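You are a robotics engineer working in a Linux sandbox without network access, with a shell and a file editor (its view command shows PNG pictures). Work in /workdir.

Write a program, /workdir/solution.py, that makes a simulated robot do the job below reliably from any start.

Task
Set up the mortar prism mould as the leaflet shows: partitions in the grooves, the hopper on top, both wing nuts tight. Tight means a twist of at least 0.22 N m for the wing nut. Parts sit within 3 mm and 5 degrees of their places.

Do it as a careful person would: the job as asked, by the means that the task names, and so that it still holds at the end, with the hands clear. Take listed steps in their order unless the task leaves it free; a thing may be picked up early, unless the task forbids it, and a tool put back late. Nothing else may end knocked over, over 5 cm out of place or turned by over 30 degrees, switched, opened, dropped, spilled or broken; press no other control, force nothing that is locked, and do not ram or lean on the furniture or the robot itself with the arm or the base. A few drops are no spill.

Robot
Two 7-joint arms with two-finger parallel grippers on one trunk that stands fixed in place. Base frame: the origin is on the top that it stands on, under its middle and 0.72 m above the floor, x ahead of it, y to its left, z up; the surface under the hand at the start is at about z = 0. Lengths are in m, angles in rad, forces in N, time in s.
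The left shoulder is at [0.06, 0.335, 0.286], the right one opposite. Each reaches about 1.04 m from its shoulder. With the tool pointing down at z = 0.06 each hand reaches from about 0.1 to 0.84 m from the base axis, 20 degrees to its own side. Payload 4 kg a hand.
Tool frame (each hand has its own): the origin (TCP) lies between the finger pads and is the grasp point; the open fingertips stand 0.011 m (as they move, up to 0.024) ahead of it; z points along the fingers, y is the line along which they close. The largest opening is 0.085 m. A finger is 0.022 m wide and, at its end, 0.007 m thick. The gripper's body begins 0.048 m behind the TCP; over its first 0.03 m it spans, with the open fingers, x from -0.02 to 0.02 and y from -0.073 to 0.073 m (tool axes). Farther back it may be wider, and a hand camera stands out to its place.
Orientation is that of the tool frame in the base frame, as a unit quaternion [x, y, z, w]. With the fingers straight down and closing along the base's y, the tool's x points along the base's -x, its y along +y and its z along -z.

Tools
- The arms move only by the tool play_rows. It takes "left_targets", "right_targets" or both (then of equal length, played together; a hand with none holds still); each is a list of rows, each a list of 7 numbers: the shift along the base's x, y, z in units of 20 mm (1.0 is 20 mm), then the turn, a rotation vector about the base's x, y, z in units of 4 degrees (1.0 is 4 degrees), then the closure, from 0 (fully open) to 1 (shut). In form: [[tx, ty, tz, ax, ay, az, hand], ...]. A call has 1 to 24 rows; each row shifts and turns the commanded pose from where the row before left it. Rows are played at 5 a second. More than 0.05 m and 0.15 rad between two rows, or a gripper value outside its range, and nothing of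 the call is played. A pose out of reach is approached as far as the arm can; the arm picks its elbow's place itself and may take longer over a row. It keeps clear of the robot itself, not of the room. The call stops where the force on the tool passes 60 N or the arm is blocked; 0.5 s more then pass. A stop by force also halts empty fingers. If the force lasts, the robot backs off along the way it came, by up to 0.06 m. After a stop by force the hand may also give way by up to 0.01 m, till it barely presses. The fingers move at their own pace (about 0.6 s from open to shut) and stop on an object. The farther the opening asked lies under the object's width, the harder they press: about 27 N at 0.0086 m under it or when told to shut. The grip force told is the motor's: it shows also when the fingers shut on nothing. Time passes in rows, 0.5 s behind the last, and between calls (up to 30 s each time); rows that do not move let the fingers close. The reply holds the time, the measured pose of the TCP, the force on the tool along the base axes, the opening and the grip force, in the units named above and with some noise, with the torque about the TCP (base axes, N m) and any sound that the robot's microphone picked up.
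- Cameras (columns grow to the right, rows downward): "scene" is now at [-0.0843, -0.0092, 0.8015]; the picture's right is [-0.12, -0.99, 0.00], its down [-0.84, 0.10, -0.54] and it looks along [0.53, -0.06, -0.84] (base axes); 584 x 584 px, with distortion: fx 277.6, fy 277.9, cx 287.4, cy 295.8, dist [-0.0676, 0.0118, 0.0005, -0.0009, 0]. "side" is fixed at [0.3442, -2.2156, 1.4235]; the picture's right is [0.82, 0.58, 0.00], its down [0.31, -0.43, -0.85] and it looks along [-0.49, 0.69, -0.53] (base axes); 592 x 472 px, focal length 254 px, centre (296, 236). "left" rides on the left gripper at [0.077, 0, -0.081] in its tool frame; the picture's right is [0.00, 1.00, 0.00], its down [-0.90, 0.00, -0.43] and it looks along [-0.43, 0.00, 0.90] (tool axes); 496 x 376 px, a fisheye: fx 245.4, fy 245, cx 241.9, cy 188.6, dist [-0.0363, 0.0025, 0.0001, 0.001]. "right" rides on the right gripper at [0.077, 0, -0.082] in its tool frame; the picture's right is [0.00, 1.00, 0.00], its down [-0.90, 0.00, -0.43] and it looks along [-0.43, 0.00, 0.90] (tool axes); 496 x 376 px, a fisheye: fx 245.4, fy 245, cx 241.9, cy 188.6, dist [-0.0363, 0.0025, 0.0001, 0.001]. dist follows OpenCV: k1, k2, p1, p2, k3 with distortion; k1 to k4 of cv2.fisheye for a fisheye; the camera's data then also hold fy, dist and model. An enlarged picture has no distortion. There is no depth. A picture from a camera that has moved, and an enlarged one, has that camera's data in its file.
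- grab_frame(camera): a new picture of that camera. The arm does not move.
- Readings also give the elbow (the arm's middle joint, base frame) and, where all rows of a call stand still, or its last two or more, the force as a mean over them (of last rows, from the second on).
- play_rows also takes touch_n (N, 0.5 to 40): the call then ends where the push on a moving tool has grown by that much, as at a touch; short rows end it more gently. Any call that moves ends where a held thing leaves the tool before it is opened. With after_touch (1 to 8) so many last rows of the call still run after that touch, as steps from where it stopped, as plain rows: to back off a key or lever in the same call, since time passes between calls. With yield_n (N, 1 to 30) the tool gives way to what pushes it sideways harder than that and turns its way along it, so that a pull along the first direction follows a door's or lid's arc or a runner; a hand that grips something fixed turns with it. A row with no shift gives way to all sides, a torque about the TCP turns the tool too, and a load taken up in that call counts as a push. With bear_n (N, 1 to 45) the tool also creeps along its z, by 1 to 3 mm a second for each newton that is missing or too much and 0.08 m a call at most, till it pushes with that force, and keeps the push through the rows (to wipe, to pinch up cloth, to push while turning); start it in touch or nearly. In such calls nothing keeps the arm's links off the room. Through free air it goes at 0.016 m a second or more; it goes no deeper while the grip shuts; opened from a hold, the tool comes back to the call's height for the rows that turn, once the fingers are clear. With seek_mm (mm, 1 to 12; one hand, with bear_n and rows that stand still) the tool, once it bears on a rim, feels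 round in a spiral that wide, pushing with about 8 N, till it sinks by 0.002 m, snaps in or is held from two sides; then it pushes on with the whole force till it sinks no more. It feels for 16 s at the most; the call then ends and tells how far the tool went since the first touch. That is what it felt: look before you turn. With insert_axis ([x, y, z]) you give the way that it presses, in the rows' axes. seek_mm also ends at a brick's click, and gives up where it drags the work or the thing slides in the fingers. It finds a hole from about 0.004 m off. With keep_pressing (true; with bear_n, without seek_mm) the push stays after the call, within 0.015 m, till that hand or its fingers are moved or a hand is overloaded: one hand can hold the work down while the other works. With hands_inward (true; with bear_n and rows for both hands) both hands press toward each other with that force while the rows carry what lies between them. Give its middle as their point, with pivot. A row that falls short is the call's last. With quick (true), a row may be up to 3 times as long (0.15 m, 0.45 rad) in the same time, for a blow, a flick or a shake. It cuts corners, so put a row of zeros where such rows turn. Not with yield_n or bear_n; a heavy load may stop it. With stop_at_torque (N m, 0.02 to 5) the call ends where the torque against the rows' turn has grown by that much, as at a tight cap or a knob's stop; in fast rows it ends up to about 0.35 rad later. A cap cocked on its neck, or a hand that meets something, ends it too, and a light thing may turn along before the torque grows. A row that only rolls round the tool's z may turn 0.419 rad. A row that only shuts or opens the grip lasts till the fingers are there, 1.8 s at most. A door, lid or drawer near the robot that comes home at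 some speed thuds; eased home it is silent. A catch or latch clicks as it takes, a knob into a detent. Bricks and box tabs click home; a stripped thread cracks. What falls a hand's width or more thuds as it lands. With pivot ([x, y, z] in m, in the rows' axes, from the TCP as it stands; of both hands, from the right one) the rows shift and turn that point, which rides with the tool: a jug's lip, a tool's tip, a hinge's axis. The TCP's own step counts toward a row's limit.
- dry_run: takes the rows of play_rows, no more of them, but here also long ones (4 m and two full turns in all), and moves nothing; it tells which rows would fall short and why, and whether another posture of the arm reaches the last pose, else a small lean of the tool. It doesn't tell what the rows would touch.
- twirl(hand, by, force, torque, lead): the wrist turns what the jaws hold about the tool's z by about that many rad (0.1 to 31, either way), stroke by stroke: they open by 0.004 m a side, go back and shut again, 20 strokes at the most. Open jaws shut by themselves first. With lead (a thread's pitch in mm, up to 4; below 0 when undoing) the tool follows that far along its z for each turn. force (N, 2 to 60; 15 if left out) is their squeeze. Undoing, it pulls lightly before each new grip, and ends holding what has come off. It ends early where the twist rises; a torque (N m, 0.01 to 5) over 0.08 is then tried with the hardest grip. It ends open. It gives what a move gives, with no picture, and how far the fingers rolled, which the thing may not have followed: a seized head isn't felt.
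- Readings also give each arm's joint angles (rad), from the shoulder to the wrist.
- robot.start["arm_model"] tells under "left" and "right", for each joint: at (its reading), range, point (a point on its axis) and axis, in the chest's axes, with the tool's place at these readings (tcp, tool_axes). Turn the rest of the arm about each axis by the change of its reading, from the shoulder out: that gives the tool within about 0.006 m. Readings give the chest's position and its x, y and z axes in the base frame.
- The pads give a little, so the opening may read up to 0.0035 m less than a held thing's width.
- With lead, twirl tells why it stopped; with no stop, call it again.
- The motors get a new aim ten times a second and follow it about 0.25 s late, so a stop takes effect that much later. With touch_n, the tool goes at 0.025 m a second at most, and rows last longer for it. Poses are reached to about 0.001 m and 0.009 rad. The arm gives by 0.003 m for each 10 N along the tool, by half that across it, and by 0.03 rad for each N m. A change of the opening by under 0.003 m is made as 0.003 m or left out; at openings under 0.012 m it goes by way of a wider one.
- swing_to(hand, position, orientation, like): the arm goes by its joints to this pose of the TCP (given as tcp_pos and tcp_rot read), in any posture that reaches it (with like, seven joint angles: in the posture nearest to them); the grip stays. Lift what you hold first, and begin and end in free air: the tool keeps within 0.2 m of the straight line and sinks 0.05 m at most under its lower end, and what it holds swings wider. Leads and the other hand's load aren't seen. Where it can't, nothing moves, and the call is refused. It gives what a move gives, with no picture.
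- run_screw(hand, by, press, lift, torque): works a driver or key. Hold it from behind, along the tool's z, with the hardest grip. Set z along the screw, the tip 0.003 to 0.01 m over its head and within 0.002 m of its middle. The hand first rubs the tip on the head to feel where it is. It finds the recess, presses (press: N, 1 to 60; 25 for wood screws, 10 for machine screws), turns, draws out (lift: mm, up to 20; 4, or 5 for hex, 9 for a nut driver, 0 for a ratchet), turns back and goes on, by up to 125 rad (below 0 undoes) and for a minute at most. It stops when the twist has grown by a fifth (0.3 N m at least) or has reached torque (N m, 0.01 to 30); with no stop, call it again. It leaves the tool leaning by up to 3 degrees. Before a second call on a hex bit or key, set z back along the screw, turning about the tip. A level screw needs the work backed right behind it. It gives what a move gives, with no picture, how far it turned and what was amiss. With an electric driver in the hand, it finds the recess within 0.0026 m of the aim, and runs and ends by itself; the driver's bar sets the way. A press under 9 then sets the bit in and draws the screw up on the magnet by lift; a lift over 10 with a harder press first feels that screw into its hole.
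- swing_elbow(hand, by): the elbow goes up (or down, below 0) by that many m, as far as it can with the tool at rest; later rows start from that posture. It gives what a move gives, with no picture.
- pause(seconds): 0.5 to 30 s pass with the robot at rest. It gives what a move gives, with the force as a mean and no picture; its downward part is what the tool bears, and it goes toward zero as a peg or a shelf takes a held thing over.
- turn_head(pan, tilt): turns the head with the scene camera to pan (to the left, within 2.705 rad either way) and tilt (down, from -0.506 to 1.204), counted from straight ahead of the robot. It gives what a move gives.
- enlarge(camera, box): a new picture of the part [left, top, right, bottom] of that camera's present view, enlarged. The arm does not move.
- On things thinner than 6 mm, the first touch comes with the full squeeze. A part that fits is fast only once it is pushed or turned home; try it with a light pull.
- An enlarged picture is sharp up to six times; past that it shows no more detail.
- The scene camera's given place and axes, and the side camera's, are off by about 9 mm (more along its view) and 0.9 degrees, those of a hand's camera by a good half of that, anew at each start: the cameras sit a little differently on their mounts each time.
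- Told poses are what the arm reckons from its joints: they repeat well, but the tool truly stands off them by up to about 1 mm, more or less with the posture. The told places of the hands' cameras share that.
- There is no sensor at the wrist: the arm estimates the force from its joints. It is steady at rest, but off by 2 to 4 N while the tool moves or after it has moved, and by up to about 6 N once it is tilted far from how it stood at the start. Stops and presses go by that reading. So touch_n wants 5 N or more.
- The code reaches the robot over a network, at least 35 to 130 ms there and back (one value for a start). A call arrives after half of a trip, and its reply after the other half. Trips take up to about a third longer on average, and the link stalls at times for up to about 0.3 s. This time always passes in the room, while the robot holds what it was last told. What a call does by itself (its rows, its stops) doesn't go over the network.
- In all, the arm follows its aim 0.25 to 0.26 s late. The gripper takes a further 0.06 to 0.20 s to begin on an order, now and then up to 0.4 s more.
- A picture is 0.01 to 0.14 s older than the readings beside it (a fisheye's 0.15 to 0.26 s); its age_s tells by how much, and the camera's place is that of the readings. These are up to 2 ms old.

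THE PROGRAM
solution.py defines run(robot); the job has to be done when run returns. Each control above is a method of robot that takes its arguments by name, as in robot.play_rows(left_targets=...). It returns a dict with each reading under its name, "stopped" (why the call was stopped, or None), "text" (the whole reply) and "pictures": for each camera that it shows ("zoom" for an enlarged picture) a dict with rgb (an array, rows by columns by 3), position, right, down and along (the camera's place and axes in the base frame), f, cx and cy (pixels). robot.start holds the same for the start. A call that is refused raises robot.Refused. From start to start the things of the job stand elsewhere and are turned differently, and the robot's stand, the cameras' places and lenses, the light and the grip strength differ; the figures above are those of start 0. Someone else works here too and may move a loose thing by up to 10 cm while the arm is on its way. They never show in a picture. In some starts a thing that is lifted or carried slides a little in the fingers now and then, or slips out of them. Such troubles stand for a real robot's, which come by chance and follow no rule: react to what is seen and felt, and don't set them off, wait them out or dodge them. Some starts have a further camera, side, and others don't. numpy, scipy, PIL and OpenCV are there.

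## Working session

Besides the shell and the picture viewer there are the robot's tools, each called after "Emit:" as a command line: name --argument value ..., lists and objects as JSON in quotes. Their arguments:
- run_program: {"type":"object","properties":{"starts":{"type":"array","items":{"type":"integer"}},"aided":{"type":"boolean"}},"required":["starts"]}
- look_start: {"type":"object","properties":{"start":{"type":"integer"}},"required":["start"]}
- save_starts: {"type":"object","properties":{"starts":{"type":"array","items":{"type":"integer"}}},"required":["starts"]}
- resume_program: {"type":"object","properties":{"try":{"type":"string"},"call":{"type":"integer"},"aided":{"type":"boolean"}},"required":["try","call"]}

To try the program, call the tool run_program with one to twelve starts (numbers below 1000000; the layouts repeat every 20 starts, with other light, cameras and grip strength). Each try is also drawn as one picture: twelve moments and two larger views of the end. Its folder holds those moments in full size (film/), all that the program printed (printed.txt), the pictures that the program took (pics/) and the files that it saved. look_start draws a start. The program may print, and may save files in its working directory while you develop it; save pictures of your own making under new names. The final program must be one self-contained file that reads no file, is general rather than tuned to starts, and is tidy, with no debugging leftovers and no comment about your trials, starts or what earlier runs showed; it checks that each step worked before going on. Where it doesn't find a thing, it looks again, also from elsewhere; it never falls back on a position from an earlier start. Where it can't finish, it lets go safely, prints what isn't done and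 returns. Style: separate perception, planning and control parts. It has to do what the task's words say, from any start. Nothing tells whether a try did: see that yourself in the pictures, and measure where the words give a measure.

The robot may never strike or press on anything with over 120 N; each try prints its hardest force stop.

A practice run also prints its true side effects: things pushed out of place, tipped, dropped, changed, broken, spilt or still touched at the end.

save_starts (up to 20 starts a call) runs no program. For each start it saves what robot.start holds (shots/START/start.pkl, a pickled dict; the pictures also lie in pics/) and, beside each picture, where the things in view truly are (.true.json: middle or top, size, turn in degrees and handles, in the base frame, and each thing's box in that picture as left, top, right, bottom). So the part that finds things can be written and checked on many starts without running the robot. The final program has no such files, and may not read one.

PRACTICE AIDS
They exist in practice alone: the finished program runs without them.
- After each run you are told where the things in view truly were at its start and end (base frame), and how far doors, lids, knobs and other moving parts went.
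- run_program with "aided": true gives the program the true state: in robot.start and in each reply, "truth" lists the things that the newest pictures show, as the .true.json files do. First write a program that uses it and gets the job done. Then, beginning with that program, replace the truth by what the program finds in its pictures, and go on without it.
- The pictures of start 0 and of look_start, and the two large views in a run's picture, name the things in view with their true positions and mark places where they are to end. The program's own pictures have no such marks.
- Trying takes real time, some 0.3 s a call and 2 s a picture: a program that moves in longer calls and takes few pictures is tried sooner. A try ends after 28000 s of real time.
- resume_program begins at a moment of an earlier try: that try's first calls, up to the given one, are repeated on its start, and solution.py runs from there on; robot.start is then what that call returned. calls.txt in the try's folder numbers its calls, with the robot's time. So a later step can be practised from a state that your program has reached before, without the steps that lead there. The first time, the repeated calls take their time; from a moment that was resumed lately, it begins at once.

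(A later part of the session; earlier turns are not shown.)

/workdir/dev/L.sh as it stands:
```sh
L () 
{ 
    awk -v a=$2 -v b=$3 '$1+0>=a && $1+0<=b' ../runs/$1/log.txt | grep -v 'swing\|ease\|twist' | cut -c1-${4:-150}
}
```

Emit:
run_program --starts '[340,341,342,343,344,345,346,349,351,354,357,358]' --aided true

```text
start 340: the program ran to its end; ended at 1834 s after 814 calls; force stops 0; side effects: none; picture: runs/068_start340/film.png
truly, at the start (base frame, m): partition plate middle [0.338, 0.318, 0.025], turned 0.0 degrees; partition plate middle [0.421, 0.373, 0.02], turned -10.0 degrees; partition plate middle [0.338, 0.23, 0.025], turned 0.0 degrees; partition plate middle [0.338, 0.186, 0.025], turned 0.0 degrees; grooved end plate middle [0.404, 0.274, 0.026], turned 91.0 degrees; grooved end plate middle [0.338, 0.098, 0.025], turned -90.0 degrees; filling hopper middle [0.473, -0.386, 0.014], turned -14.0 degrees; clamp sleeve middle [0.455, -0.232, 0.013], turned 68.0 degrees; clamp sleeve middle [0.456, -0.111, 0.013], turned 67.0 degrees; wing nut middle [0.477, -0.035, 0.009], turned 162.0 degrees; wing nut middle [0.502, -0.119, 0.009], turned 96.0 degrees; leaflet middle [0.64, -0.04, 0.133], turned -87.0 degrees
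truly, at the end (base frame, m): partition plate middle [0.258, -0.092, 0.032], turned -90.0 degrees; partition plate middle [0.409, -0.092, 0.032], turned -90.0 degrees; partition plate middle [0.308, -0.092, 0.032], turned -90.0 degrees; partition plate middle [0.359, -0.092, 0.032], turned -90.0 degrees; grooved end plate middle [0.334, -0.005, 0.032], turned 91.0 degrees; grooved end plate middle [0.334, -0.178, 0.032], turned -90.0 degrees; filling hopper middle [0.334, -0.092, 0.066], turned 90.0 degrees; clamp sleeve middle [0.334, -0.22, 0.071], turned 68.0 degrees; clamp sleeve middle [0.334, 0.036, 0.071], turned 98.0 degrees; wing nut middle [0.333, 0.036, 0.097], turned 171.0 degrees; wing nut middle [0.333, -0.22, 0.096], turned 162.0 degrees; steel roller middle [0.295, -0.555, 0.021], turned -90.0 degrees; steel roller middle [0.295, -0.617, 0.021], turned -90.0 degrees; steel roller middle [0.451, -0.555, 0.021], turned -90.0 degrees; steel roller middle [0.451, -0.617, 0.021], turned -90.0 degrees; steel roller middle [0.295, -0.679, 0.021], turned -90.0 degrees
The mould is set up and both wing nuts are tight.

start 341: the program ran to its end; ended at 1343 s after 733 calls; force stops 0; side effects: none; picture: runs/068_start341/film.png
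truly, at the start (base frame, m): partition plate middle [0.288, 0.318, 0.025], turned 0.0 degrees; partition plate middle [0.221, 0.254, 0.025], turned -14.0 degrees; partition plate middle [0.223, 0.391, 0.02], turned -163.0 degrees; partition plate middle [0.419, 0.209, 0.023], turned -16.0 degrees; grooved end plate middle [0.288, 0.142, 0.025], turned -90.0 degrees; grooved end plate middle [0.288, 0.098, 0.025], turned -90.0 degrees; filling hopper middle [0.356, -0.428, 0.014], turned 176.0 degrees; clamp sleeve middle [0.41, 0.149, 0.013], turned 68.0 degrees; clamp sleeve middle [0.456, 0.129, 0.013], turned -154.0 degrees; wing nut middle [0.432, 0.003, 0.009], turned 96.0 degrees; wing nut middle [0.439, -0.069, 0.009], turned -108.0 degrees; leaflet middle [0.597, -0.042, 0.133], turned -90.0 degrees
truly, at the end (base frame, m): partition plate middle [0.259, -0.091, 0.032], turned -90.0 degrees; partition plate middle [0.309, -0.093, 0.032], turned 90.0 degrees; partition plate middle [0.358, -0.093, 0.032], turned 90.0 degrees; partition plate middle [0.209, -0.092, 0.032], turned -90.0 degrees; grooved end plate middle [0.284, -0.005, 0.032], turned 90.0 degrees; grooved end plate middle [0.284, -0.179, 0.032], turned -90.0 degrees; filling hopper middle [0.283, -0.091, 0.066], turned -90.0 degrees; clamp sleeve middle [0.283, -0.22, 0.071], turned 38.0 degrees; clamp sleeve middle [0.283, 0.036, 0.071], turned 175.0 degrees; wing nut middle [0.283, 0.036, 0.096], turned 143.0 degrees; wing nut middle [0.283, -0.22, 0.097], turned 91.0 degrees; steel roller middle [0.245, -0.555, 0.021], turned -90.0 degrees; steel roller middle [0.245, -0.617, 0.021], turned -90.0 degrees; steel roller middle [0.401, -0.555, 0.021], turned -90.0 degrees; steel roller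 middle [0.401, -0.617, 0.021], turned -90.0 degrees; steel roller middle [0.245, -0.679, 0.021], turned -90.0 degrees
Setback: the right arm finds no clear way.
The mould is set up and both wing nuts are tight.

start 342: the program ran to its end; ended at 1098 s after 687 calls; force stops 0; side effects: none; picture: runs/068_start342/film.png
truly, at the start (base frame, m): partition plate middle [0.39, 0.392, 0.02], turned 168.0 degrees; partition plate middle [0.518, 0.228, 0.02], turned -91.0 degrees; partition plate middle [0.338, 0.23, 0.025], turned 0.0 degrees; partition plate middle [0.338, 0.186, 0.025], turned 0.0 degrees; grooved end plate middle [0.338, 0.142, 0.025], turned -90.0 degrees; grooved end plate middle [0.338, 0.098, 0.025], turned -90.0 degrees; filling hopper middle [0.352, -0.32, 0.014], turned -3.0 degrees; clamp sleeve middle [0.446, -0.208, 0.013], turned 89.0 degrees; clamp sleeve middle [0.45, -0.09, 0.013], turned 137.0 degrees; wing nut middle [0.462, 0.064, 0.009], turned -98.0 degrees; wing nut middle [0.452, -0.025, 0.009], turned -73.0 degrees; leaflet middle [0.644, -0.101, 0.133], turned -89.0 degrees
truly, at the end (base frame, m): partition plate middle [0.407, -0.091, 0.032], turned 90.0 degrees; partition plate middle [0.358, -0.093, 0.032], turned -90.0 degrees; partition plate middle [0.258, -0.092, 0.032], turned -90.0 degrees; partition plate middle [0.308, -0.093, 0.032], turned -90.0 degrees; grooved end plate middle [0.332, -0.005, 0.032], turned 90.0 degrees; grooved end plate middle [0.333, -0.179, 0.032], turned -90.0 degrees; filling hopper middle [0.333, -0.092, 0.066], turned 90.0 degrees; clamp sleeve middle [0.333, 0.036, 0.071], turned 118.0 degrees; clamp sleeve middle [0.333, -0.22, 0.071],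 turned 135.0 degrees; wing nut middle [0.333, 0.036, 0.096], turned 52.0 degrees; wing nut middle [0.333, -0.22, 0.097], turned -91.0 degrees; steel roller middle [0.295, -0.555, 0.021], turned -90.0 degrees; steel roller middle [0.295, -0.617, 0.021], turned -90.0 degrees; steel roller middle [0.451, -0.555, 0.021], turned -90.0 degrees; steel roller middle [0.451, -0.617, 0.021], turned -90.0 degrees; steel roller middle [0.295, -0.679, 0.021], turned -90.0 degrees
The mould is set up and both wing nuts are tight.

start 343: the program ran to its end; ended at 1499 s after 771 calls; force stops 0; side effects: none; picture: runs/068_start343/film.png
truly, at the start (base frame, m): partition plate middle [0.267, 0.381, 0.02], turned -149.0 degrees; partition plate middle [0.288, 0.274, 0.025], turned 0.0 degrees; partition plate middle [0.442, 0.299, 0.02], turned 101.0 degrees; partition plate middle [0.288, 0.186, 0.025], turned 0.0 degrees; grooved end plate middle [0.242, 0.065, 0.02], turned -93.0 degrees; grooved end plate middle [0.288, 0.098, 0.025], turned -90.0 degrees; filling hopper middle [0.427, -0.37, 0.014], turned 179.0 degrees; clamp sleeve middle [0.461, -0.089, 0.013], turned -61.0 degrees; clamp sleeve middle [0.443, 0.146, 0.013], turned -80.0 degrees; wing nut middle [0.429, 0.016, 0.009], turned -10.0 degrees; wing nut middle [0.398, -0.177, 0.009], turned 79.0 degrees; leaflet middle [0.597, -0.042, 0.133], turned -90.0 degrees
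truly, at the end (base frame, m): partition plate middle [0.359, -0.091, 0.032], turned -90.0 degrees; partition plate middle [0.258, -0.093, 0.032], turned -90.0 degrees; partition plate middle [0.309, -0.092, 0.032], turned 90.0 degrees; partition plate middle [0.208, -0.092, 0.032], turned -90.0 degrees; grooved end plate middle [0.284, -0.005, 0.032], turned 90.0 degrees; grooved end plate middle [0.284, -0.179, 0.032], turned -90.0 degrees; filling hopper middle [0.284, -0.092, 0.066], turned -90.0 degrees; clamp sleeve middle [0.284, -0.22, 0.071], turned -61.0 degrees; clamp sleeve middle [0.284, 0.035, 0.071], turned -110.0 degrees; wing nut middle [0.283, -0.22, 0.096], turned 68.0 degrees; wing nut middle [0.283, 0.036, 0.097], turned -136.0 degrees; steel roller middle [0.245, -0.555, 0.021], turned -90.0 degrees; steel roller middle [0.245, -0.617, 0.021], turned -90.0 degrees; steel roller middle [0.401, -0.555, 0.021], turned -90.0 degrees; steel roller middle [0.401, -0.617, 0.021], turned -90.0 degrees; steel roller middle [0.245, -0.679, 0.021], turned -90.0 degrees
The mould is set up and both wing nuts are tight.

start 344: the program ran to its end; ended at 1345 s after 798 calls; force stops 0; side effects: none; picture: runs/068_start344/film.png
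truly, at the start (base frame, m): partition plate middle [0.354, 0.401, 0.02], turned -30.0 degrees; partition plate middle [0.337, 0.308, 0.025], turned 11.0 degrees; partition plate middle [0.49, 0.143, 0.02], turned -68.0 degrees; partition plate middle [0.338, 0.186, 0.025], turned 0.0 degrees; grooved end plate middle [0.338, 0.142, 0.025], turned -90.0 degrees; grooved end plate middle [0.338, 0.098, 0.025], turned -90.0 degrees; filling hopper middle [0.319, -0.387, 0.014], turned 16.0 degrees; clamp sleeve middle [0.505, -0.231, 0.013], turned -78.0 degrees; clamp sleeve middle [0.452, -0.077, 0.013], turned 144.0 degrees; wing nut middle [0.459, 0.002, 0.009], turned -42.0 degrees; wing nut middle [0.447, -0.146, 0.009], turned 93.0 degrees; leaflet middle [0.647, -0.042, 0.133], turned -90.0 degrees
truly, at the end (base frame, m): partition plate middle [0.408, -0.093, 0.032], turned -90.0 degrees; partition plate middle [0.258, -0.092, 0.032], turned -90.0 degrees; partition plate middle [0.359, -0.092, 0.032], turned -90.0 degrees; partition plate middle [0.308, -0.092, 0.032], turned -90.0 degrees; grooved end plate middle [0.334, -0.005, 0.032], turned 91.0 degrees; grooved end plate middle [0.333, -0.179, 0.032], turned -91.0 degrees; filling hopper middle [0.334, -0.092, 0.066], turned 90.0 degrees; clamp sleeve middle [0.334, 0.036, 0.071], turned -47.0 degrees; clamp sleeve middle [0.334, -0.22, 0.071], turned 144.0 degrees; wing nut middle [0.333, 0.036, 0.097], turned -135.0 degrees; wing nut middle [0.333, -0.22, 0.096], turned -172.0 degrees; steel roller middle [0.295, -0.555, 0.021], turned -90.0 degrees; steel roller middle [0.295, -0.617, 0.021], turned -90.0 degrees; steel roller middle [0.451, -0.555, 0.021], turned -90.0 degrees; steel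 roller middle [0.451, -0.617, 0.021], turned -90.0 degrees; steel roller middle [0.295, -0.679, 0.021], turned -90.0 degrees
The mould is set up and both wing nuts are tight.

start 345: the program ran to its end; ended at 1086 s after 712 calls; force stops 0; side effects: none; picture: runs/068_start345/film.png
truly, at the start (base frame, m): partition plate middle [0.426, 0.354, 0.02], turned 108.0 degrees; partition plate middle [0.253, 0.275, 0.025], turned -2.0 degrees; partition plate middle [0.271, 0.213, 0.025], turned 174.0 degrees; partition plate middle [0.455, 0.2, 0.023], turned -5.0 degrees; grooved end plate middle [0.463, -0.072, 0.02], turned -176.0 degrees; grooved end plate middle [0.338, 0.098, 0.025], turned -90.0 degrees; filling hopper middle [0.398, -0.375, 0.014], turned -8.0 degrees; clamp sleeve middle [0.505, -0.021, 0.013], turned 177.0 degrees; clamp sleeve middle [0.445, -0.232, 0.013], turned -174.0 degrees; wing nut middle [0.514, 0.043, 0.009], turned 112.0 degrees; wing nut middle [0.497, -0.233, 0.009], turned -112.0 degrees; leaflet middle [0.647, -0.042, 0.133], turned -90.0 degrees; steel roller middle [0.451, -0.555, 0.021], turned -90.0 degrees; steel roller middle [0.295, -0.555, 0.021], turned -90.0 degrees; steel roller middle [0.451, -0.617, 0.021], turned -90.0 degrees
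truly, at the end (base frame, m): partition plate middle [0.409, -0.092, 0.032], turned 90.0 degrees; partition plate middle [0.308, -0.091, 0.032], turned -90.0 degrees; partition plate middle [0.359, -0.092, 0.032], turned 90.0 degrees; partition plate middle [0.259, -0.092, 0.032], turned -90.0 degrees; grooved end plate middle [0.334, -0.005, 0.032], turned 90.0 degrees; grooved end plate middle [0.334, -0.179, 0.032], turned -90.0 degrees; filling hopper middle [0.334, -0.092, 0.066], turned 90.0 degrees; clamp sleeve middle [0.334, -0.22, 0.071], turned 146.0 degrees; clamp sleeve middle [0.334, 0.036, 0.071], turned -144.0 degrees; wing nut middle [0.333, 0.036, 0.097], turned -134.0 degrees; wing nut middle [0.333, -0.22, 0.096], turned -167.0 degrees; steel roller middle [0.295, -0.555, 0.021], turned -90.0 degrees; steel roller middle [0.295, -0.617, 0.021], turned -90.0 degrees; steel roller middle [0.451, -0.555, 0.021], turned -90.0 degrees; steel roller middle [0.451, -0.617, 0.021], turned -90.0 degrees; steel roller middle [0.295, -0.679, 0.021], turned -90.0 degrees
The mould is set up and both wing nuts are tight.

start 346: the program ran to its end; ended at 1206 s after 735 calls; force stops 0; side effects: none; picture: runs/068_start346/film.png
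truly, at the start (base frame, m): partition plate middle [0.288, 0.368, 0.025], turned 0.0 degrees; partition plate middle [0.264, 0.444, 0.02], turned 158.0 degrees; partition plate middle [0.457, 0.356, 0.02], turned -111.0 degrees; partition plate middle [0.29, 0.214, 0.025], turned 3.0 degrees; grooved end plate middle [0.33, 0.115, 0.02], turned 90.0 degrees; grooved end plate middle [0.346, 0.147, 0.025], turned 89.0 degrees; filling hopper middle [0.264, -0.324, 0.014], turned 0.0 degrees; clamp sleeve middle [0.417, 0.001, 0.013], turned 7.0 degrees; clamp sleeve middle [0.438, -0.167, 0.013], turned 134.0 degrees; wing nut middle [0.45, 0.067, 0.009], turned -60.0 degrees; wing nut middle [0.328, -0.206, 0.009], turned 168.0 degrees; leaflet middle [0.601, 0.019, 0.133], turned -89.0 degrees
truly, at the end (base frame, m): partition plate middle [0.258, -0.042, 0.032], turned -90.0 degrees; partition plate middle [0.358, -0.04, 0.032], turned 90.0 degrees; partition plate middle [0.308, -0.043, 0.032], turned 90.0 degrees; partition plate middle [0.208, -0.042, 0.032], turned -90.0 degrees; grooved end plate middle [0.282, 0.045, 0.032], turned 91.0 degrees; grooved end plate middle [0.283, -0.129, 0.032], turned -90.0 degrees; filling hopper middle [0.283, -0.041, 0.066], turned 90.0 degrees; clamp sleeve middle [0.283, 0.086, 0.071], turned 6.0 degrees; clamp sleeve middle [0.283, -0.17, 0.071], turned 135.0 degrees; wing nut middle [0.283, 0.086, 0.096], turned -128.0 degrees; wing nut middle [0.283, -0.17, 0.097], turned 124.0 degrees; steel roller middle [0.245, -0.505, 0.021], turned -90.0 degrees; steel roller middle [0.245, -0.567, 0.021], turned -90.0 degrees; steel roller middle [0.401, -0.505, 0.021], turned -90.0 degrees; steel roller middle [0.401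, -0.567, 0.021], turned -90.0 degrees; steel roller middle [0.245, -0.629, 0.021], turned -90.0 degrees
The mould is set up and both wing nuts are tight.

start 349: the program ran to its end; ended at 1262 s after 818 calls; force stops 0; side effects: none; picture: runs/068_start349/film.png
truly, at the start (base frame, m): partition plate middle [0.356, 0.265, 0.02], turned -3.0 degrees; partition plate middle [0.481, 0.451, 0.023], turned -171.0 degrees; partition plate middle [0.372, 0.569, 0.008], turned 38.0 degrees; partition plate middle [0.338, 0.386, 0.025], turned 0.0 degrees; grooved end plate middle [0.338, 0.342, 0.025], turned -90.0 degrees; grooved end plate middle [0.338, 0.298, 0.025], turned -90.0 degrees; filling hopper middle [0.249, -0.144, 0.014], turned 4.0 degrees; clamp sleeve middle [0.5, 0.268, 0.013], turned 171.0 degrees; clamp sleeve middle [0.467, 0.204, 0.013], turned 18.0 degrees; wing nut middle [0.477, -0.17, 0.009], turned 171.0 degrees; wing nut middle [0.474, 0.071, 0.009], turned 175.0 degrees; leaflet middle [0.632, 0.168, 0.133], turned -91.0 degrees
truly, at the end (base frame, m): partition plate middle [0.409, 0.109, 0.032], turned -90.0 degrees; partition plate middle [0.308, 0.108, 0.032], turned 90.0 degrees; partition plate middle [0.358, 0.108, 0.032], turned 90.0 degrees; partition plate middle [0.258, 0.108, 0.032], turned -90.0 degrees; grooved end plate middle [0.333, 0.021, 0.032], turned -90.0 degrees; grooved end plate middle [0.334, 0.195, 0.032], turned 91.0 degrees; filling hopper middle [0.332, 0.108, 0.066], turned 90.0 degrees; clamp sleeve middle [0.333, -0.02, 0.071], turned 140.0 degrees; clamp sleeve middle [0.333, 0.235, 0.071], turned 16.0 degrees; wing nut middle [0.333, -0.02, 0.097], turned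 135.0 degrees; wing nut middle [0.333, 0.236, 0.096], turned 133.0 degrees; steel roller middle [0.295, -0.355, 0.021], turned -90.0 degrees; steel roller middle [0.295, -0.417, 0.021], turned -90.0 degrees; steel roller middle [0.451, -0.355, 0.021], turned -90.0 degrees; steel roller middle [0.451, -0.417, 0.021], turned -90.0 degrees; steel roller middle [0.295, -0.479, 0.021], turned -90.0 degrees
Setback: the partition does not sit right.
The mould is set up and both wing nuts are tight.

start 351: the program ran to its end; ended at 1898 s after 941 calls; force stops 0; side effects: none; picture: runs/068_start351/film.png
truly, at the start (base frame, m): partition plate middle [0.301, 0.565, 0.02], turned -180.0 degrees; partition plate middle [0.351, 0.623, 0.02], turned 12.0 degrees; partition plate middle [0.483, 0.447, 0.02], turned -120.0 degrees; partition plate middle [0.338, 0.386, 0.025], turned 0.0 degrees; grooved end plate middle [0.242, 0.43, 0.026], turned -90.0 degrees; grooved end plate middle [0.338, 0.298, 0.025], turned -90.0 degrees; filling hopper middle [0.258, -0.172, 0.014], turned -14.0 degrees; clamp sleeve middle [0.477, 0.19, 0.013], turned 85.0 degrees; clamp sleeve middle [0.188, 0.203, 0.013], turned 81.0 degrees; wing nut middle [0.473, 0.074, 0.009], turned -176.0 degrees; wing nut middle [0.462, 0.139, 0.009], turned -33.0 degrees; leaflet middle [0.643, 0.093, 0.133], turned -89.0 degrees
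truly, at the end (base frame, m): partition plate middle [0.308, 0.107, 0.032], turned 90.0 degrees; partition plate middle [0.408, 0.107, 0.032], turned -90.0 degrees; partition plate middle [0.357, 0.108, 0.032], turned 90.0 degrees; partition plate middle [0.258, 0.108, 0.032], turned -90.0 degrees; grooved end plate middle [0.332, 0.195, 0.032], turned 90.0 degrees; grooved end plate middle [0.333, 0.021, 0.032], turned -90.0 degrees; filling hopper middle [0.334, 0.108, 0.066], turned -90.0 degrees; clamp sleeve middle [0.334, 0.236, 0.071], turned 84.0 degrees; clamp sleeve middle [0.333, -0.02, 0.071], turned 51.0 degrees; wing nut middle [0.333, -0.02, 0.096], turned -133.0 degrees; wing nut middle [0.333, 0.236, 0.097], turned -136.0 degrees; steel roller middle [0.295, -0.355, 0.021], turned -90.0 degrees; steel roller middle [0.295, -0.417, 0.021], turned -90.0 degrees; steel roller middle [0.451, -0.355, 0.021], turned -90.0 degrees; steel roller middle [0.451, -0.417, 0.021], turned -90.0 degrees; steel roller middle [0.295, -0.479, 0.021], turned -90.0 degrees
Setback: the jaws do not close on the end plate as planned.
Setback: no part for this step can be found and taken.
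The mould is set up and both wing nuts are tight.

start 354: the program ran to its end; ended at 1262 s after 784 calls; force stops 0; side effects: none; picture: runs/068_start354/film.png
truly, at the start (base frame, m): partition plate middle [0.17, 0.35, 0.02], turned 81.0 degrees; partition plate middle [0.441, 0.497, 0.02], turned 13.0 degrees; partition plate middle [0.338, 0.33, 0.025], turned 0.0 degrees; partition plate middle [0.336, 0.286, 0.025], turned 0.0 degrees; grooved end plate middle [0.338, 0.242, 0.025], turned -90.0 degrees; grooved end plate middle [0.338, 0.198, 0.025], turned -90.0 degrees; filling hopper middle [0.318, -0.323, 0.014], turned 170.0 degrees; clamp sleeve middle [0.564, 0.381, 0.013], turned 4.0 degrees; clamp sleeve middle [0.488, -0.012, 0.013], turned -177.0 degrees; wing nut middle [0.502, 0.288, 0.009], turned 166.0 degrees; wing nut middle [0.465, 0.087, 0.009], turned -165.0 degrees; leaflet middle [0.642, 0.05, 0.133], turned -90.0 degrees
truly, at the end (base frame, m): partition plate middle [0.408, 0.008, 0.032], turned 90.0 degrees; partition plate middle [0.358, 0.007, 0.032], turned -90.0 degrees; partition plate middle [0.258, 0.007, 0.032], turned -90.0 degrees; partition plate middle [0.308, 0.008, 0.032], turned -90.0 degrees; grooved end plate middle [0.333, 0.095, 0.032], turned 90.0 degrees; grooved end plate middle [0.333, -0.079, 0.032], turned -90.0 degrees; filling hopper middle [0.334, 0.008, 0.066], turned -90.0 degrees; clamp sleeve middle [0.334, 0.136, 0.071], turned -25.0 degrees; clamp sleeve middle [0.334, -0.12, 0.071], turned -163.0 degrees; wing nut middle [0.333, 0.136, 0.097], turned -135.0 degrees; wing nut middle [0.333, -0.12, 0.096], turned -142.0 degrees; steel roller middle [0.295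, -0.455, 0.021], turned -90.0 degrees; steel roller middle [0.295, -0.517, 0.021], turned -90.0 degrees; steel roller middle [0.451, -0.455, 0.021], turned -90.0 degrees; steel roller middle [0.451, -0.517, 0.021], turned -90.0 degrees; steel roller middle [0.295, -0.579, 0.021], turned -90.0 degrees
Setback: the wing nut slipped out of the jaws.
The mould is set up and both wing nuts are tight.

start 357: the program ran to its end; ended at 1269 s after 758 calls; force stops 0; side effects: none; picture: runs/068_start357/film.png
truly, at the start (base frame, m): partition plate middle [0.51, 0.283, 0.02], turned 101.0 degrees; partition plate middle [0.338, 0.324, 0.025], turned 0.0 degrees; partition plate middle [0.418, 0.428, 0.02], turned -30.0 degrees; partition plate middle [0.3, 0.261, 0.025], turned -179.0 degrees; grooved end plate middle [0.338, 0.192, 0.025], turned -90.0 degrees; grooved end plate middle [0.338, 0.148, 0.025], turned -90.0 degrees; filling hopper middle [0.35, -0.35, 0.014], turned -171.0 degrees; clamp sleeve middle [0.508, 0.167, 0.013], turned -65.0 degrees; clamp sleeve middle [0.489, -0.011, 0.013], turned -70.0 degrees; wing nut middle [0.455, 0.071, 0.009], turned 21.0 degrees; wing nut middle [0.459, -0.101, 0.009], turned -28.0 degrees; leaflet middle [0.646, 0.048, 0.133], turned -91.0 degrees
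truly, at the end (base frame, m): partition plate middle [0.358, -0.043, 0.032], turned 90.0 degrees; partition plate middle [0.258, -0.043, 0.032], turned -90.0 degrees; partition plate middle [0.409, -0.04, 0.032], turned -90.0 degrees; partition plate middle [0.308, -0.042, 0.032], turned 90.0 degrees; grooved end plate middle [0.333, 0.045, 0.032], turned 91.0 degrees; grooved end plate middle [0.333, -0.129, 0.032], turned -90.0 degrees; filling hopper middle [0.334, -0.042, 0.066], turned -90.0 degrees; clamp sleeve middle [0.334, 0.086, 0.072], turned 107.0 degrees; clamp sleeve middle [0.334, -0.17, 0.071], turned -71.0 degrees; wing nut middle [0.333, -0.17, 0.096], turned -142.0 degrees; wing nut middle [0.333, 0.086, 0.097], turned -11.0 degrees; steel roller middle [0.295, -0.505, 0.021], turned -90.0 degrees; steel roller middle [0.295, -0.567, 0.021], turned -90.0 degrees; steel roller middle [0.451, -0.505, 0.021], turned -90.0 degrees; steel roller middle [0.451, -0.567, 0.021], turned -90.0 degrees; steel roller middle [0.295, -0.629, 0.021], turned -90.0 degrees
Setback: the left arm finds no clear way.
The mould is set up and both wing nuts are tight.

start 358: the program ran to its end; ended at 1379 s after 843 calls; force stops 0; side effects: none; picture: runs/068_start358/film.png
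truly, at the start (base frame, m): partition plate middle [0.337, 0.567, 0.005], turned 1.0 degrees; partition plate middle [0.333, 0.496, 0.025], turned -2.0 degrees; partition plate middle [0.341, 0.407, 0.025], turned -1.0 degrees; partition plate middle [0.152, 0.495, 0.02], turned 165.0 degrees; grooved end plate middle [0.338, 0.342, 0.025], turned -90.0 degrees; grooved end plate middle [0.338, 0.298, 0.025], turned -90.0 degrees; filling hopper middle [0.274, -0.172, 0.014], turned 5.0 degrees; clamp sleeve middle [0.435, -0.05, 0.013], turned -130.0 degrees; clamp sleeve middle [0.492, 0.179, 0.013], turned -175.0 degrees; wing nut middle [0.479, 0.267, 0.009], turned 145.0 degrees; wing nut middle [0.501, 0.051, 0.009], turned -32.0 degrees; leaflet middle [0.647, 0.158, 0.133], turned -90.0 degrees
truly, at the end (base frame, m): partition plate middle [0.358, 0.109, 0.032], turned 90.0 degrees; partition plate middle [0.258, 0.109, 0.032], turned -90.0 degrees; partition plate middle [0.308, 0.109, 0.032], turned -90.0 degrees; partition plate middle [0.407, 0.108, 0.032], turned 90.0 degrees; grooved end plate middle [0.332, 0.195, 0.032], turned 90.0 degrees; grooved end plate middle [0.333, 0.021, 0.032], turned -90.0 degrees; filling hopper middle [0.333, 0.109, 0.066], turned 90.0 degrees; clamp sleeve middle [0.334, -0.02, 0.071], turned -131.0 degrees; clamp sleeve middle [0.334, 0.236, 0.071], turned -174.0 degrees; wing nut middle [0.333, 0.236, 0.097], turned 90.0 degrees; wing nut middle [0.333, -0.02, 0.096], turned -162.0 degrees; steel roller middle [0.295, -0.355, 0.021], turned -90.0 degrees; steel roller middle [0.295, -0.417, 0.021], turned -90.0 degrees; steel roller middle [0.451, -0.355, 0.021], turned -90.0 degrees; steel roller middle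 [0.451, -0.417, 0.021], turned -90.0 degrees; steel roller middle [0.295, -0.479, 0.021], turned -90.0 degrees
Setback: the jaws do not close on the wing nut as planned.
The mould is set up and both wing nuts are tight.
```

```bash
cd /workdir/dev; source L.sh; for s in 341 349 351 357 358; do for n in $(grep SETBACK ../runs/068_start$s/log.txt | awk '{print $1}'); do echo == $s $n; L 068_start$s $((n-14)) $((n+1)) 150 | grep -v "mould\|truth\|held" | tail -9; done; done; grep -c refused ../runs/068*/log.txt | tr '\n' ' '; grep -h beside ../runs/068*/log.txt | sed 's/.*beside//' | tr '\n' ' '
```

```text
== 341 229
 224 p46 407s   misfit partition [-0.1136 -0.5565  0.7416] 0.4
 224 p46 407s   seated? partition 0.99 149
 224 p46 407s   beside [0.4 0.1]
 224 p46 407s ----
 228 p46 415s    narrow or way out True
 229 p46 418s    narrow or way out False
 229 p46 418s    narrow or way out False
 229 p46 418s SETBACK Blocked('the right arm finds no clear way')
 229 p46 418s ----
== 349 302
 291 p54 475s    nosed [-2.2 -0.1 -1.1  0.  -3.2  0.1] [-1.3 -2.9 -6.7] [0.12, -0.55, -0.17]
 294 p54 486s    felt [-0.1  0.2 -8.2 -0.1  0.1  0.1] [-0.5 -2.4 -6.3] [0.26, -0.21, -0.16]
 296 p55 489s   lowered [ 0.   0.4 -1.  -0.2 -0.3  0.1] [-0.1 -3.1 -2.9]
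 297 p55 490s    pushed [-0.2  0.3 -1.  -0.2 -0.3  0.1] [-1.5 -1.5  3.9]
 302 p56 494s   misfit partition [-1.1839  0.492  -0.2498] 0.8
 302 p56 494s   seated? partition 1.0 181
 302 p56 494s   beside [0.5 1.4]
 302 p56 494s SETBACK Setback('the partition does not sit right')
 302 p56 494s ----
== 351 176
 166 p28 583s  see partition upright (0.2251 0.4389 0.0186) -4 s0.59 was [-18.4   7.9 -12.4  -0.2   0.   -4.3]
 166 p28 583s    slid -18.4 7.9 [ 0.8  0.1  0.5 -0.1  0.4  0.2]
 169 p29 588s  see end plate askew (0.1715 0.4383 0.0431) -4 s0.95 was [-53.6   7.5  12.1  -2.2  -3.   -4.2]
 169 p29 588s    slid -53.6 7.5 [-0.3  0.5  0.1  0.  -0.2  0.1]
 172 p30 595s  see end plate askew (0.1642 0.4437 0.0405) 173 s0.69 was [ -7.2  12.9   9.5  -4.6  -5.2 172.7]
 172 p30 595s    slid -7.2 12.9 [-0.1 -0.  -0.4  0.2  0.1 -0.3]
 176 p30 602s SETBACK Lost('the jaws do not close on the end plate as planned')
== 351 230
 230 p46 677s   misfit end plate [-1.2728 -0.3302 19.943 ] 0.2
 230 p46 677s   seated? end plate 0.09 721
 230 p46 677s survey partition upright (0.3376 0.3846 0.0246) 0 s0.82; partition upright (0.3009 0.5654 0.0198) 0 s0.81; partition upright (0.4866 0.4
 230 p46 677s   TRUE grooved end plate [0.234, 0.422, 0.016] -8.0 90 ('upright', array([  98., -401.,   16.]))
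 230 p46 677s ----
 230 p46 677s SETBACK Lost('no part for this step can be found and taken')
== 357 418
 405 p75 639s    narrow or way out False
 412 p76 650s   down [ 331.5 -259.    25.7  -79.1  110.7  -62. ] [-0.4 -0.8 -2.4] 0.0127
 416 p77 654s ----
 417 p77 678s    elbow (0.127, -0.0232, 0.5051) [0.102, -0.023, 0.5109]
 417 p77 678s    narrow or way out False
 418 p77 704s    elbow (0.102, -0.023, 0.5109) [0.06, -0.022, 0.517]
 418 p77 704s    narrow or way out False
 418 p77 704s SETBACK Blocked('the left arm finds no clear way')
 418 p77 704s ----
== 358 485
 477 p85 767s  see wing nut lying (0.5026 0.0529 0.0090) -32 s0.90 was [-0.6 -0.6  0.2 -0.1  1.9  1.9]
 477 p85 767s PLAN right -> wing nut upright (0.4330 -0.1230 0.0100) -167 s1.00 pitch0 roll0 bite4 open29 c5.1
 485 p85 779s SETBACK Lost('the jaws do not close on the wing nut as planned')
../runs/068_start340/log.txt:0 ../runs/068_start341/log.txt:1 ../runs/068_start342/log.txt:0 ../runs/068_start343/log.txt:8 ../runs/068_start344/log.txt:1 ../runs/068_start345/log.txt:0 ../runs/068_start346/log.txt:0 ../runs/068_start349/log.txt:0 ../runs/068_start351/log.txt:0 ../runs/068_start354/log.txt:0 ../runs/068_start357/log.txt:0 ../runs/068_start358/log.txt:0  [0.4 0.4]  [0.4 0.1]  [0.3 0.2]  [0.5 0.9]  [0.3 0.4]  [0.4 0.1]  [0.5 0. ]  [0.5 0. ]  [0.4 0.4]  [0.4 0.4]  [0.2 0.8]  [0.3 0.6]  [0.3 0.4]  [0.5 0.6]  [0.3 0.2]  [0.6 0.6]  [0. 0.]  [0.1 0. ]  [0.9 0.1]  [0.2 0.1]  [0.1 0.7]  [0.5 0.9]  [0.6 0.4]  [0.4 0.4]  [0.3 0.2]  [0.3 0. ]  [0.1 0.1]  [0.6 0.8]  [0.1 0.8]  [0.5 1.4]  [0.4 0.4]  [0.1 0.4]  [0.1 0.2]  [0.3 0.4]  [0.6 0.4]  [0.5 1. ]  [0.2 0.2]  [0.2 0.2]  [0.  0.2]  [0.4 0.1]  [0.4 0.2]  [0.  0.4]  [0.  0.4]  [0.2 0.2]  [0.5 0.4]  [0.7 0.9]  [0.5 0. ]  [0.  0.8]  [0.5 0. ] 
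```

```bash
cd /workdir/dev; for s in 340 351; do grep "PLAN\|SETBACK\|survey" ../runs/068_start$s/log.txt | cut -c1-135; echo; done
```

```text
  71 p20 138s survey end plate upright (0.3373 0.0986 0.0272) 0 s0.79; end plate upright (0.4034 0.2754 0.0247) -179 s0.77; partition u
  80 p22 165s PLAN left slot pitch35 roll0 bite20 open30 c2.7
 200 p32 904s PLAN right slot pitch35 roll0 bite20 open30 c2.5
 229 p37 936s PLAN right slot pitch-35 roll0 bite20 open30 c2.8
 261 p42 974s PLAN left slot pitch0 roll-1 bite20 open26 c1.5
 303 p50 1038s PLAN left slot pitch0 roll-0 bite20 open26 c1.6
 342 p58 1098s PLAN left slot pitch0 roll0 bite20 open26 c1.7
 381 p66 1158s PLAN left slot pitch0 roll-9 bite20 open29 c2.8
 418 p73 1224s PLAN right slot pitch0 roll0 bite18 open72 c1.6
 445 p77 1259s PLAN right slot pitch0 roll0 bite16 open38 c1.1
 470 p81 1288s PLAN right slot pitch0 roll0 bite16 open38 c1.6
 502 p86 1326s PLAN right -> wing nut upright (0.3280 -0.3330 0.0100) 142 s1.00 pitch25 roll-0 bite4 open29 c5.6
 525 p89 1362s PLAN right slot pitch0 roll-0 bite10 open34 c1.6
 559 p93 1417s PLAN left -> wing nut upright (0.1810 0.1290 0.0100) 162 s1.00 pitch10 roll0 bite4 open29 c5.5
 589 p96 1466s PLAN right slot pitch0 roll0 bite10 open34 c2.0

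  67 p20 102s survey end plate upright (0.3384 0.2986 0.0257) -0 s0.86; end plate upright (0.2417 0.4307 0.0239) -0 s0.77; partition up
  76 p22 138s PLAN left slot pitch-35 roll0 bite20 open30 c2.6
 109 p27 193s PLAN left -> end plate upright (0.3324 0.1081 0.0320) 0 s1.00 pitch-12 roll-0 bite20 open30 c6.4
 176 p30 602s SETBACK Lost('the jaws do not close on the end plate as planned')
 230 p46 677s survey partition upright (0.3376 0.3846 0.0246) 0 s0.82; partition upright (0.3009 0.5654 0.0198) 0 s0.81; partition upri
 230 p46 677s SETBACK Lost('no part for this step can be found and taken')
 287 p62 786s survey end plate askew (0.2327 0.4221 0.0169) -8 s0.65; partition upright (0.3375 0.3851 0.0247) 0 s0.86; partition uprig
 298 p64 836s PLAN right edges pitch-12 roll-15 bite6 open58 c14.3
 348 p69 932s PLAN left slot pitch35 roll0 bite20 open30 c2.3
 378 p74 971s PLAN left slot pitch0 roll-0 bite20 open26 c1.1
 418 p82 1038s PLAN left slot pitch0 roll1 bite20 open26 c1.5
 460 p90 1110s PLAN left slot pitch0 roll-1 bite20 open26 c1.9
 514 p101 1196s PLAN left slot pitch12 roll-26 bite14 open22 c9.2
 551 p108 1289s PLAN left slot pitch0 roll-0 bite18 open72 c2.0
 579 p112 1332s PLAN left slot pitch0 roll0 bite16 open38 c1.2
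 609 p116 1373s PLAN right slot pitch0 roll0 bite16 open38 c1.7
 635 p120 1403s PLAN right -> wing nut upright (0.4120 -0.1230 0.0100) -176 s1.00 pitch0 roll-0 bite4 open29 c4.7
 655 p123 1428s PLAN right slot pitch0 roll0 bite10 open34 c1.8
 689 p128 1478s PLAN right -> wing nut upright (0.4120 -0.1230 0.0100) -167 s1.00 pitch0 roll-0 bite4 open29 c5.6
 715 p131 1519s PLAN left slot pitch0 roll-0 bite10 open34 c2.3
```

```bash
cd /workdir/dev; grep -B2 -A1 refused ../runs/068_start343/log.txt | grep -v replan | cut -c1-130 | head -30; source L.sh; L 068_start351 109 176 140 | grep -v "pull" ; grep pull ../runs/068_start351/log.txt | awk 'NR%3==0' | cut -c1-80; grep -h "slid\|lowered end" ../runs/06[1-8]*/log.txt | cut -c1-100
```

```text
 429 p75 768s   swing left [0.3187 0.1875 0.3256] [-1.3  0.  -1.7  1.8  0.   1.3  0.7]
 430 p75 771s   swing left [0.3224 0.1941 0.3257] [-1.1  0.  -1.6  1.8  0.   1.3  0.3]
 431 p75 771s    refused [-1.1  0.  -1.6  1.8  0.   1.3  0.3] [ 0.4  0.4 -0.7  1.9  0.3  0.9 -0.2]
 432 p75 771s    refused [-1.1  0.  -1.6  1.8  0.   1.3  0.3] [ 0.9  0.2  0.   1.7 -0.   1.3  0.1]
--
 492 p83 871s PLAN right -> wing nut upright (0.2860 -0.3330 0.0100) 170 s1.00 pitch0 roll-0 bite4 open29 c5.8
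 497 p83 879s   grasp w=0.0129 30.3
 501 p83 904s    refused [-2.2 -0.6 -2.6  1.2 -0.3  1.5  2.5] [-1.4  0.8 -1.4  2.  -0.3  0.9  0.1]
 503 p83 931s    refused [-2.  -0.4 -2.6  1.4 -0.3  1.4  2.4] [-1.2  0.3 -0.7  2.1 -0.8  1.3  0.7]
 504 p83 931s    refused [-2.  -0.4 -2.6  1.4 -0.3  1.4  2.4] [-0.6  0.2  0.1  2.2 -0.9  1.4  0.9]
 506 p83 984s    refused [-2.2 -0.3 -2.5  1.6 -0.2  1.4  2.7] [ 0.1  0.2  0.4  2.2 -1.2  1.2  0.8]
 508 p83 1010s    refused [-2.1 -0.2 -2.5  1.7 -0.2  1.3  2.6] [ 0.4  0.4  1.3  2.2 -1.   1.8  1.2]
 509 p83 1043s   swing right [ 0.3182 -0.1878  0.3255] [-1.4  0.  -1.8  1.8  0.   1.3  1.4]
 510 p83 1043s    refused [-1.4  0.  -1.8  1.8  0.   1.3  1.4] [-1.2  1.1 -1.1  2.2 -0.1  0.5  0.3]
 109 p27 193s  see end plate upright (0.2418 0.4303 0.0258) 0 s0.96 was [ 0.1 -0.4  1.9  0.2 -0.   0.3]
 109 p27 193s PLAN left -> end plate upright (0.3324 0.1081 0.0320) 0 s1.00 pitch-12 roll-0 bite20 open30 c6.4
 114 p27 211s   grasp w=0.0141 36.3
 125 p27 227s   grasp w=0.0141 36.3
 160 p27 576s    lowered end [ 178.6  430.8   44.8 -171.7   -0.2   53.8] [-2.  -0.2  1.5]
 166 p28 583s  see partition upright (0.2251 0.4389 0.0186) -4 s0.59 was [-18.4   7.9 -12.4  -0.2   0.   -4.3]
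 166 p28 583s    slid -18.4 7.9 [ 0.8  0.1  0.5 -0.1  0.4  0.2]
 169 p29 588s  see end plate askew (0.1715 0.4383 0.0431) -4 s0.95 was [-53.6   7.5  12.1  -2.2  -3.   -4.2]
 169 p29 588s    slid -53.6 7.5 [-0.3  0.5  0.1  0.  -0.2  0.1]
 172 p30 595s  see end plate askew (0.1642 0.4437 0.0405) 173 s0.69 was [ -7.2  12.9   9.5  -4.6  -5.2 172.7]
 172 p30 595s    slid -7.2 12.9 [-0.1 -0.  -0.4  0.2  0.1 -0.3]
 176 p30 602s SETBACK Lost('the jaws do not close on the end plate as planned')
 130 p27 271s    pull 7.3 [  1.6  -0.4 -12.8] 21.1
 136 p27 335s    pull 15.1 [  2.8  -0.4 -15.5] 21.1
 142 p27 399s    pull 22.3 [  5.2   0.1 -15.5] 21.1
 148 p27 464s    pull 29.3 [  4.3   0.1 -13.6] 21.1
 154 p27 528s    pull 38.1 [  5.6   1.2 -11.1] 21.1
 159 p27 572s    pull 50.0 [ 1.6  3.5 -4.2] 21.1
 140 p22 668s    slid 48.6 [-50.2  -0.1  -0.9  -0.5  -0.   -0.1]
 143 p23 672s    slid -1.1 [-39.9   0.1  -1.2  -0.3   0.2   0.1]
 146 p24 677s    slid 2.8 [-38.8   0.   -1.7  -0.3  -0.    0. ]
 149 p25 682s    slid -9.3 [-21.    0.   -0.6   0.   -0.    0.1]
 206 p34 449s    slid -3.2 [ 3.2 -1.   0.3 -0.1 -0.   0. ]
 192 p32 659s    slid 5.8 [-4.9 -0.4  4.2 -0.2 -0.2 -0. ]
 195 p33 664s    slid 14.7 [-12.6   0.5   8.1   0.2   0.3   0.3]
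 198 p34 668s    slid -1.6 [ 1.4 -0.5 -1.1  0.3 -0.3 -0.2]
 139 p21 691s    lowered end [ 473.9  272.8   47.1    1.4 -179.2    0.5] [-1.2 -0.9 -0.1]
 144 p22 698s    slid 15.9 [-15.4  -0.1   1.4   0.1  -0.6  -0. ]
 147 p23 702s    slid 0.8 [-0.4  0.5 -0.5 -0.1 -0.3 -0.3]
 203 p35 418s    lowered end [ 405.5  319.9   56.7 -179.   -15.6    1.6] [-0.1 -1.  -2.3]
 208 p36 424s    slid -2.7 [ 2.5 -0.7  0.4  0.3  0.   0.5]
 385 p82 624s    lowered end [ 409.7 -148.6   88.5  128.9  123.     0.7] [-1.7  0.2  1. ]
 390 p83 631s    slid -7.0 [ 7.7 -0.1 -0.3 -0.2 -0.1  0.1]
 393 p84 634s    slid 7.2 [-7.5  0.2 -0.2  0.3  0.4  0.1]
 396 p85 638s    slid 9.8 [-9.8  0.1 -0.3  0.2 -0.1 -0.4]
 399 p86 641s    slid -14.3 [14.3  0.5  0.4 -0.2 -0.1  0.1]
 188 p27 807s    lowered end [ 181.3  429.9   75.3 -170.8    0.2   54.9] [ 2.9  0.7 -7.1]
 193 p28 815s    slid -31.2 [ 25.8   0.4 -17.7  -0.1  -0.3  -0. ]
 196 p29 820s    slid -53.1 [ 44.3  -0.3 -30.1   0.    0.2  -0. ]
 199 p30 826s    slid 8.6 [-7.7 -0.5  4.5  0.   0.2 -0. ]
 202 p31 830s    slid 4.1 [-4.1  0.1  3.1 -0.1 -0.3 -0.1]
 306 p49 1079s    lowered end [ 184.8  428.    59.2 -175.8   -0.7   37.7] [-3.2  0.4  0.8]
 311 p50 1085s    slid -81.3 [ 79.8  -0.7 -17.7   0.2  -0.1   0.1]
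 314 p51 1091s    slid -43.1 [ 61.6   3.1 -15.1  -0.4  -1.8   1. ]
 317 p52 1095s    slid -79.9 [138.7   2.1 -32.8   0.1  -1.8   1.4]
 320 p53 1098s    slid -70.1 [207.2  -0.  -49.6   0.8  -1.8   1.8]
 125 p21 539s    lowered end [ 476.9  275.    46.     2.  -179.9    0.5] [1.2 0.  0.6]
 131 p22 547s    slid 19.0 -1.5 [ 0.3  0.6 -0.2 -0.2  0.1  0.1]
 134 p23 551s    slid -0.4 -2.0 [ 0.5 -1.   0.2  0.  -0.3  0.1]
 197 p35 368s    lowered end [ 406.9  322.8   55.3 -177.8  -16.2    1.1] [ 1.8 -1.1 -3.6]
 203 p36 376s    slid -5.7 -2.8 [-0.8 -0.7 -0.2  0.4 -0.1 -0.1]
 194 p27 878s    lowered end [179.8 429.9  45.6 171.6  -0.9 -53.8] [-0.7  0.4 -0.2]
 200 p28 885s    slid -67.2 8.3 [-28.7  -0.6  23.1   0.    0.2  -0.2]
 652 p124 1214s    lowered end [ 357.7 -147.5   59.8  127.8  125.6    2. ] [ 1.5 -1.   2.3]
 658 p125 1221s    slid -1.6 -0.0 [-0.  -1.2  0.2  0.   0.3 -0.1]
 326 p67 496s    lowered end [ 258.5 -144.    65.9 -126.7 -127.4   -1.1] [ 2.1  1.8 -9.9]
 332 p68 504s    slid -1.0 0.7 [-0.4  0.7  0.5  0.2  0.2  0.2]
 149 p22 813s    lowered end [ 475.9  276.6   46.2    1.6 -179.8   -0.2] [2.6 0.8 1.8]
 155 p23 820s    slid 9.3 -1.9 [-12.9   0.3   0.4   0.1   0.2   0. ]
 158 p24 826s    slid -12.1 -3.0 [-22.1   0.4  -0.1  -0.1  -0.2   0.1]
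 161 p25 830s    slid 4.0 -6.5 [-10.    0.5  -0.    0.1   0.    0. ]
 202 p35 450s    lowered end [ 405.6  316.6   57.5 -177.8  -16.1    1.6] [-0.9 -0.4 -0.4]
 208 p36 458s    slid -1.0 0.7 [-0.1 -0.2  0.1  0.2  0.1  0. ]
 160 p27 576s    lowered end [ 178.6  430.8   44.8 -171.7   -0.2   53.8] [-2.  -0.2  1.5]
 166 p28 583s    slid -18.4 7.9 [ 0.8  0.1  0.5 -0.1  0.4  0.2]
 169 p29 588s    slid -53.6 7.5 [-0.3  0.5  0.1  0.  -0.2  0.1]
 172 p30 595s    slid -7.2 12.9 [-0.1 -0.  -0.4  0.2  0.1 -0.3]
```

```bash
cd /workdir/dev; cat final.sh build.sh; wc -l src/*; ls /workdir/runs | tail -5
```

```text
#!/bin/bash
cd /workdir/dev; cat src/[a-y]_*.py | grep -vE '^\s*(say|truth|predicted)\(' > ../solution.py; python3 -m py_compile ../solution.py; grep -nE 'say\(|truth|predicted|six\(' ../solution.py; wc -l ../solution.py; date
#!/bin/bash
cd /workdir/dev; cat src/[a-y]_*.py "$@" > ../solution.py; python3 -m py_compile ../solution.py; date
    97 src/a_geom.py
   156 src/b_solids.py
    90 src/c_gripper.py
   161 src/d_parts.py
   215 src/e_view.py
    36 src/f_colour.py
   188 src/g_find.py
   274 src/h_parts.py
   169 src/i_askew.py
    89 src/p_kin.py
   283 src/q_route.py
   259 src/r_scene.py
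   365 src/s_plan.py
   199 src/t_control.py
   173 src/v_survey.py
   463 src/w_skills.py
   139 src/y_job.py
  3356 total
068_start349
068_start351
068_start354
068_start357
068_start358
```

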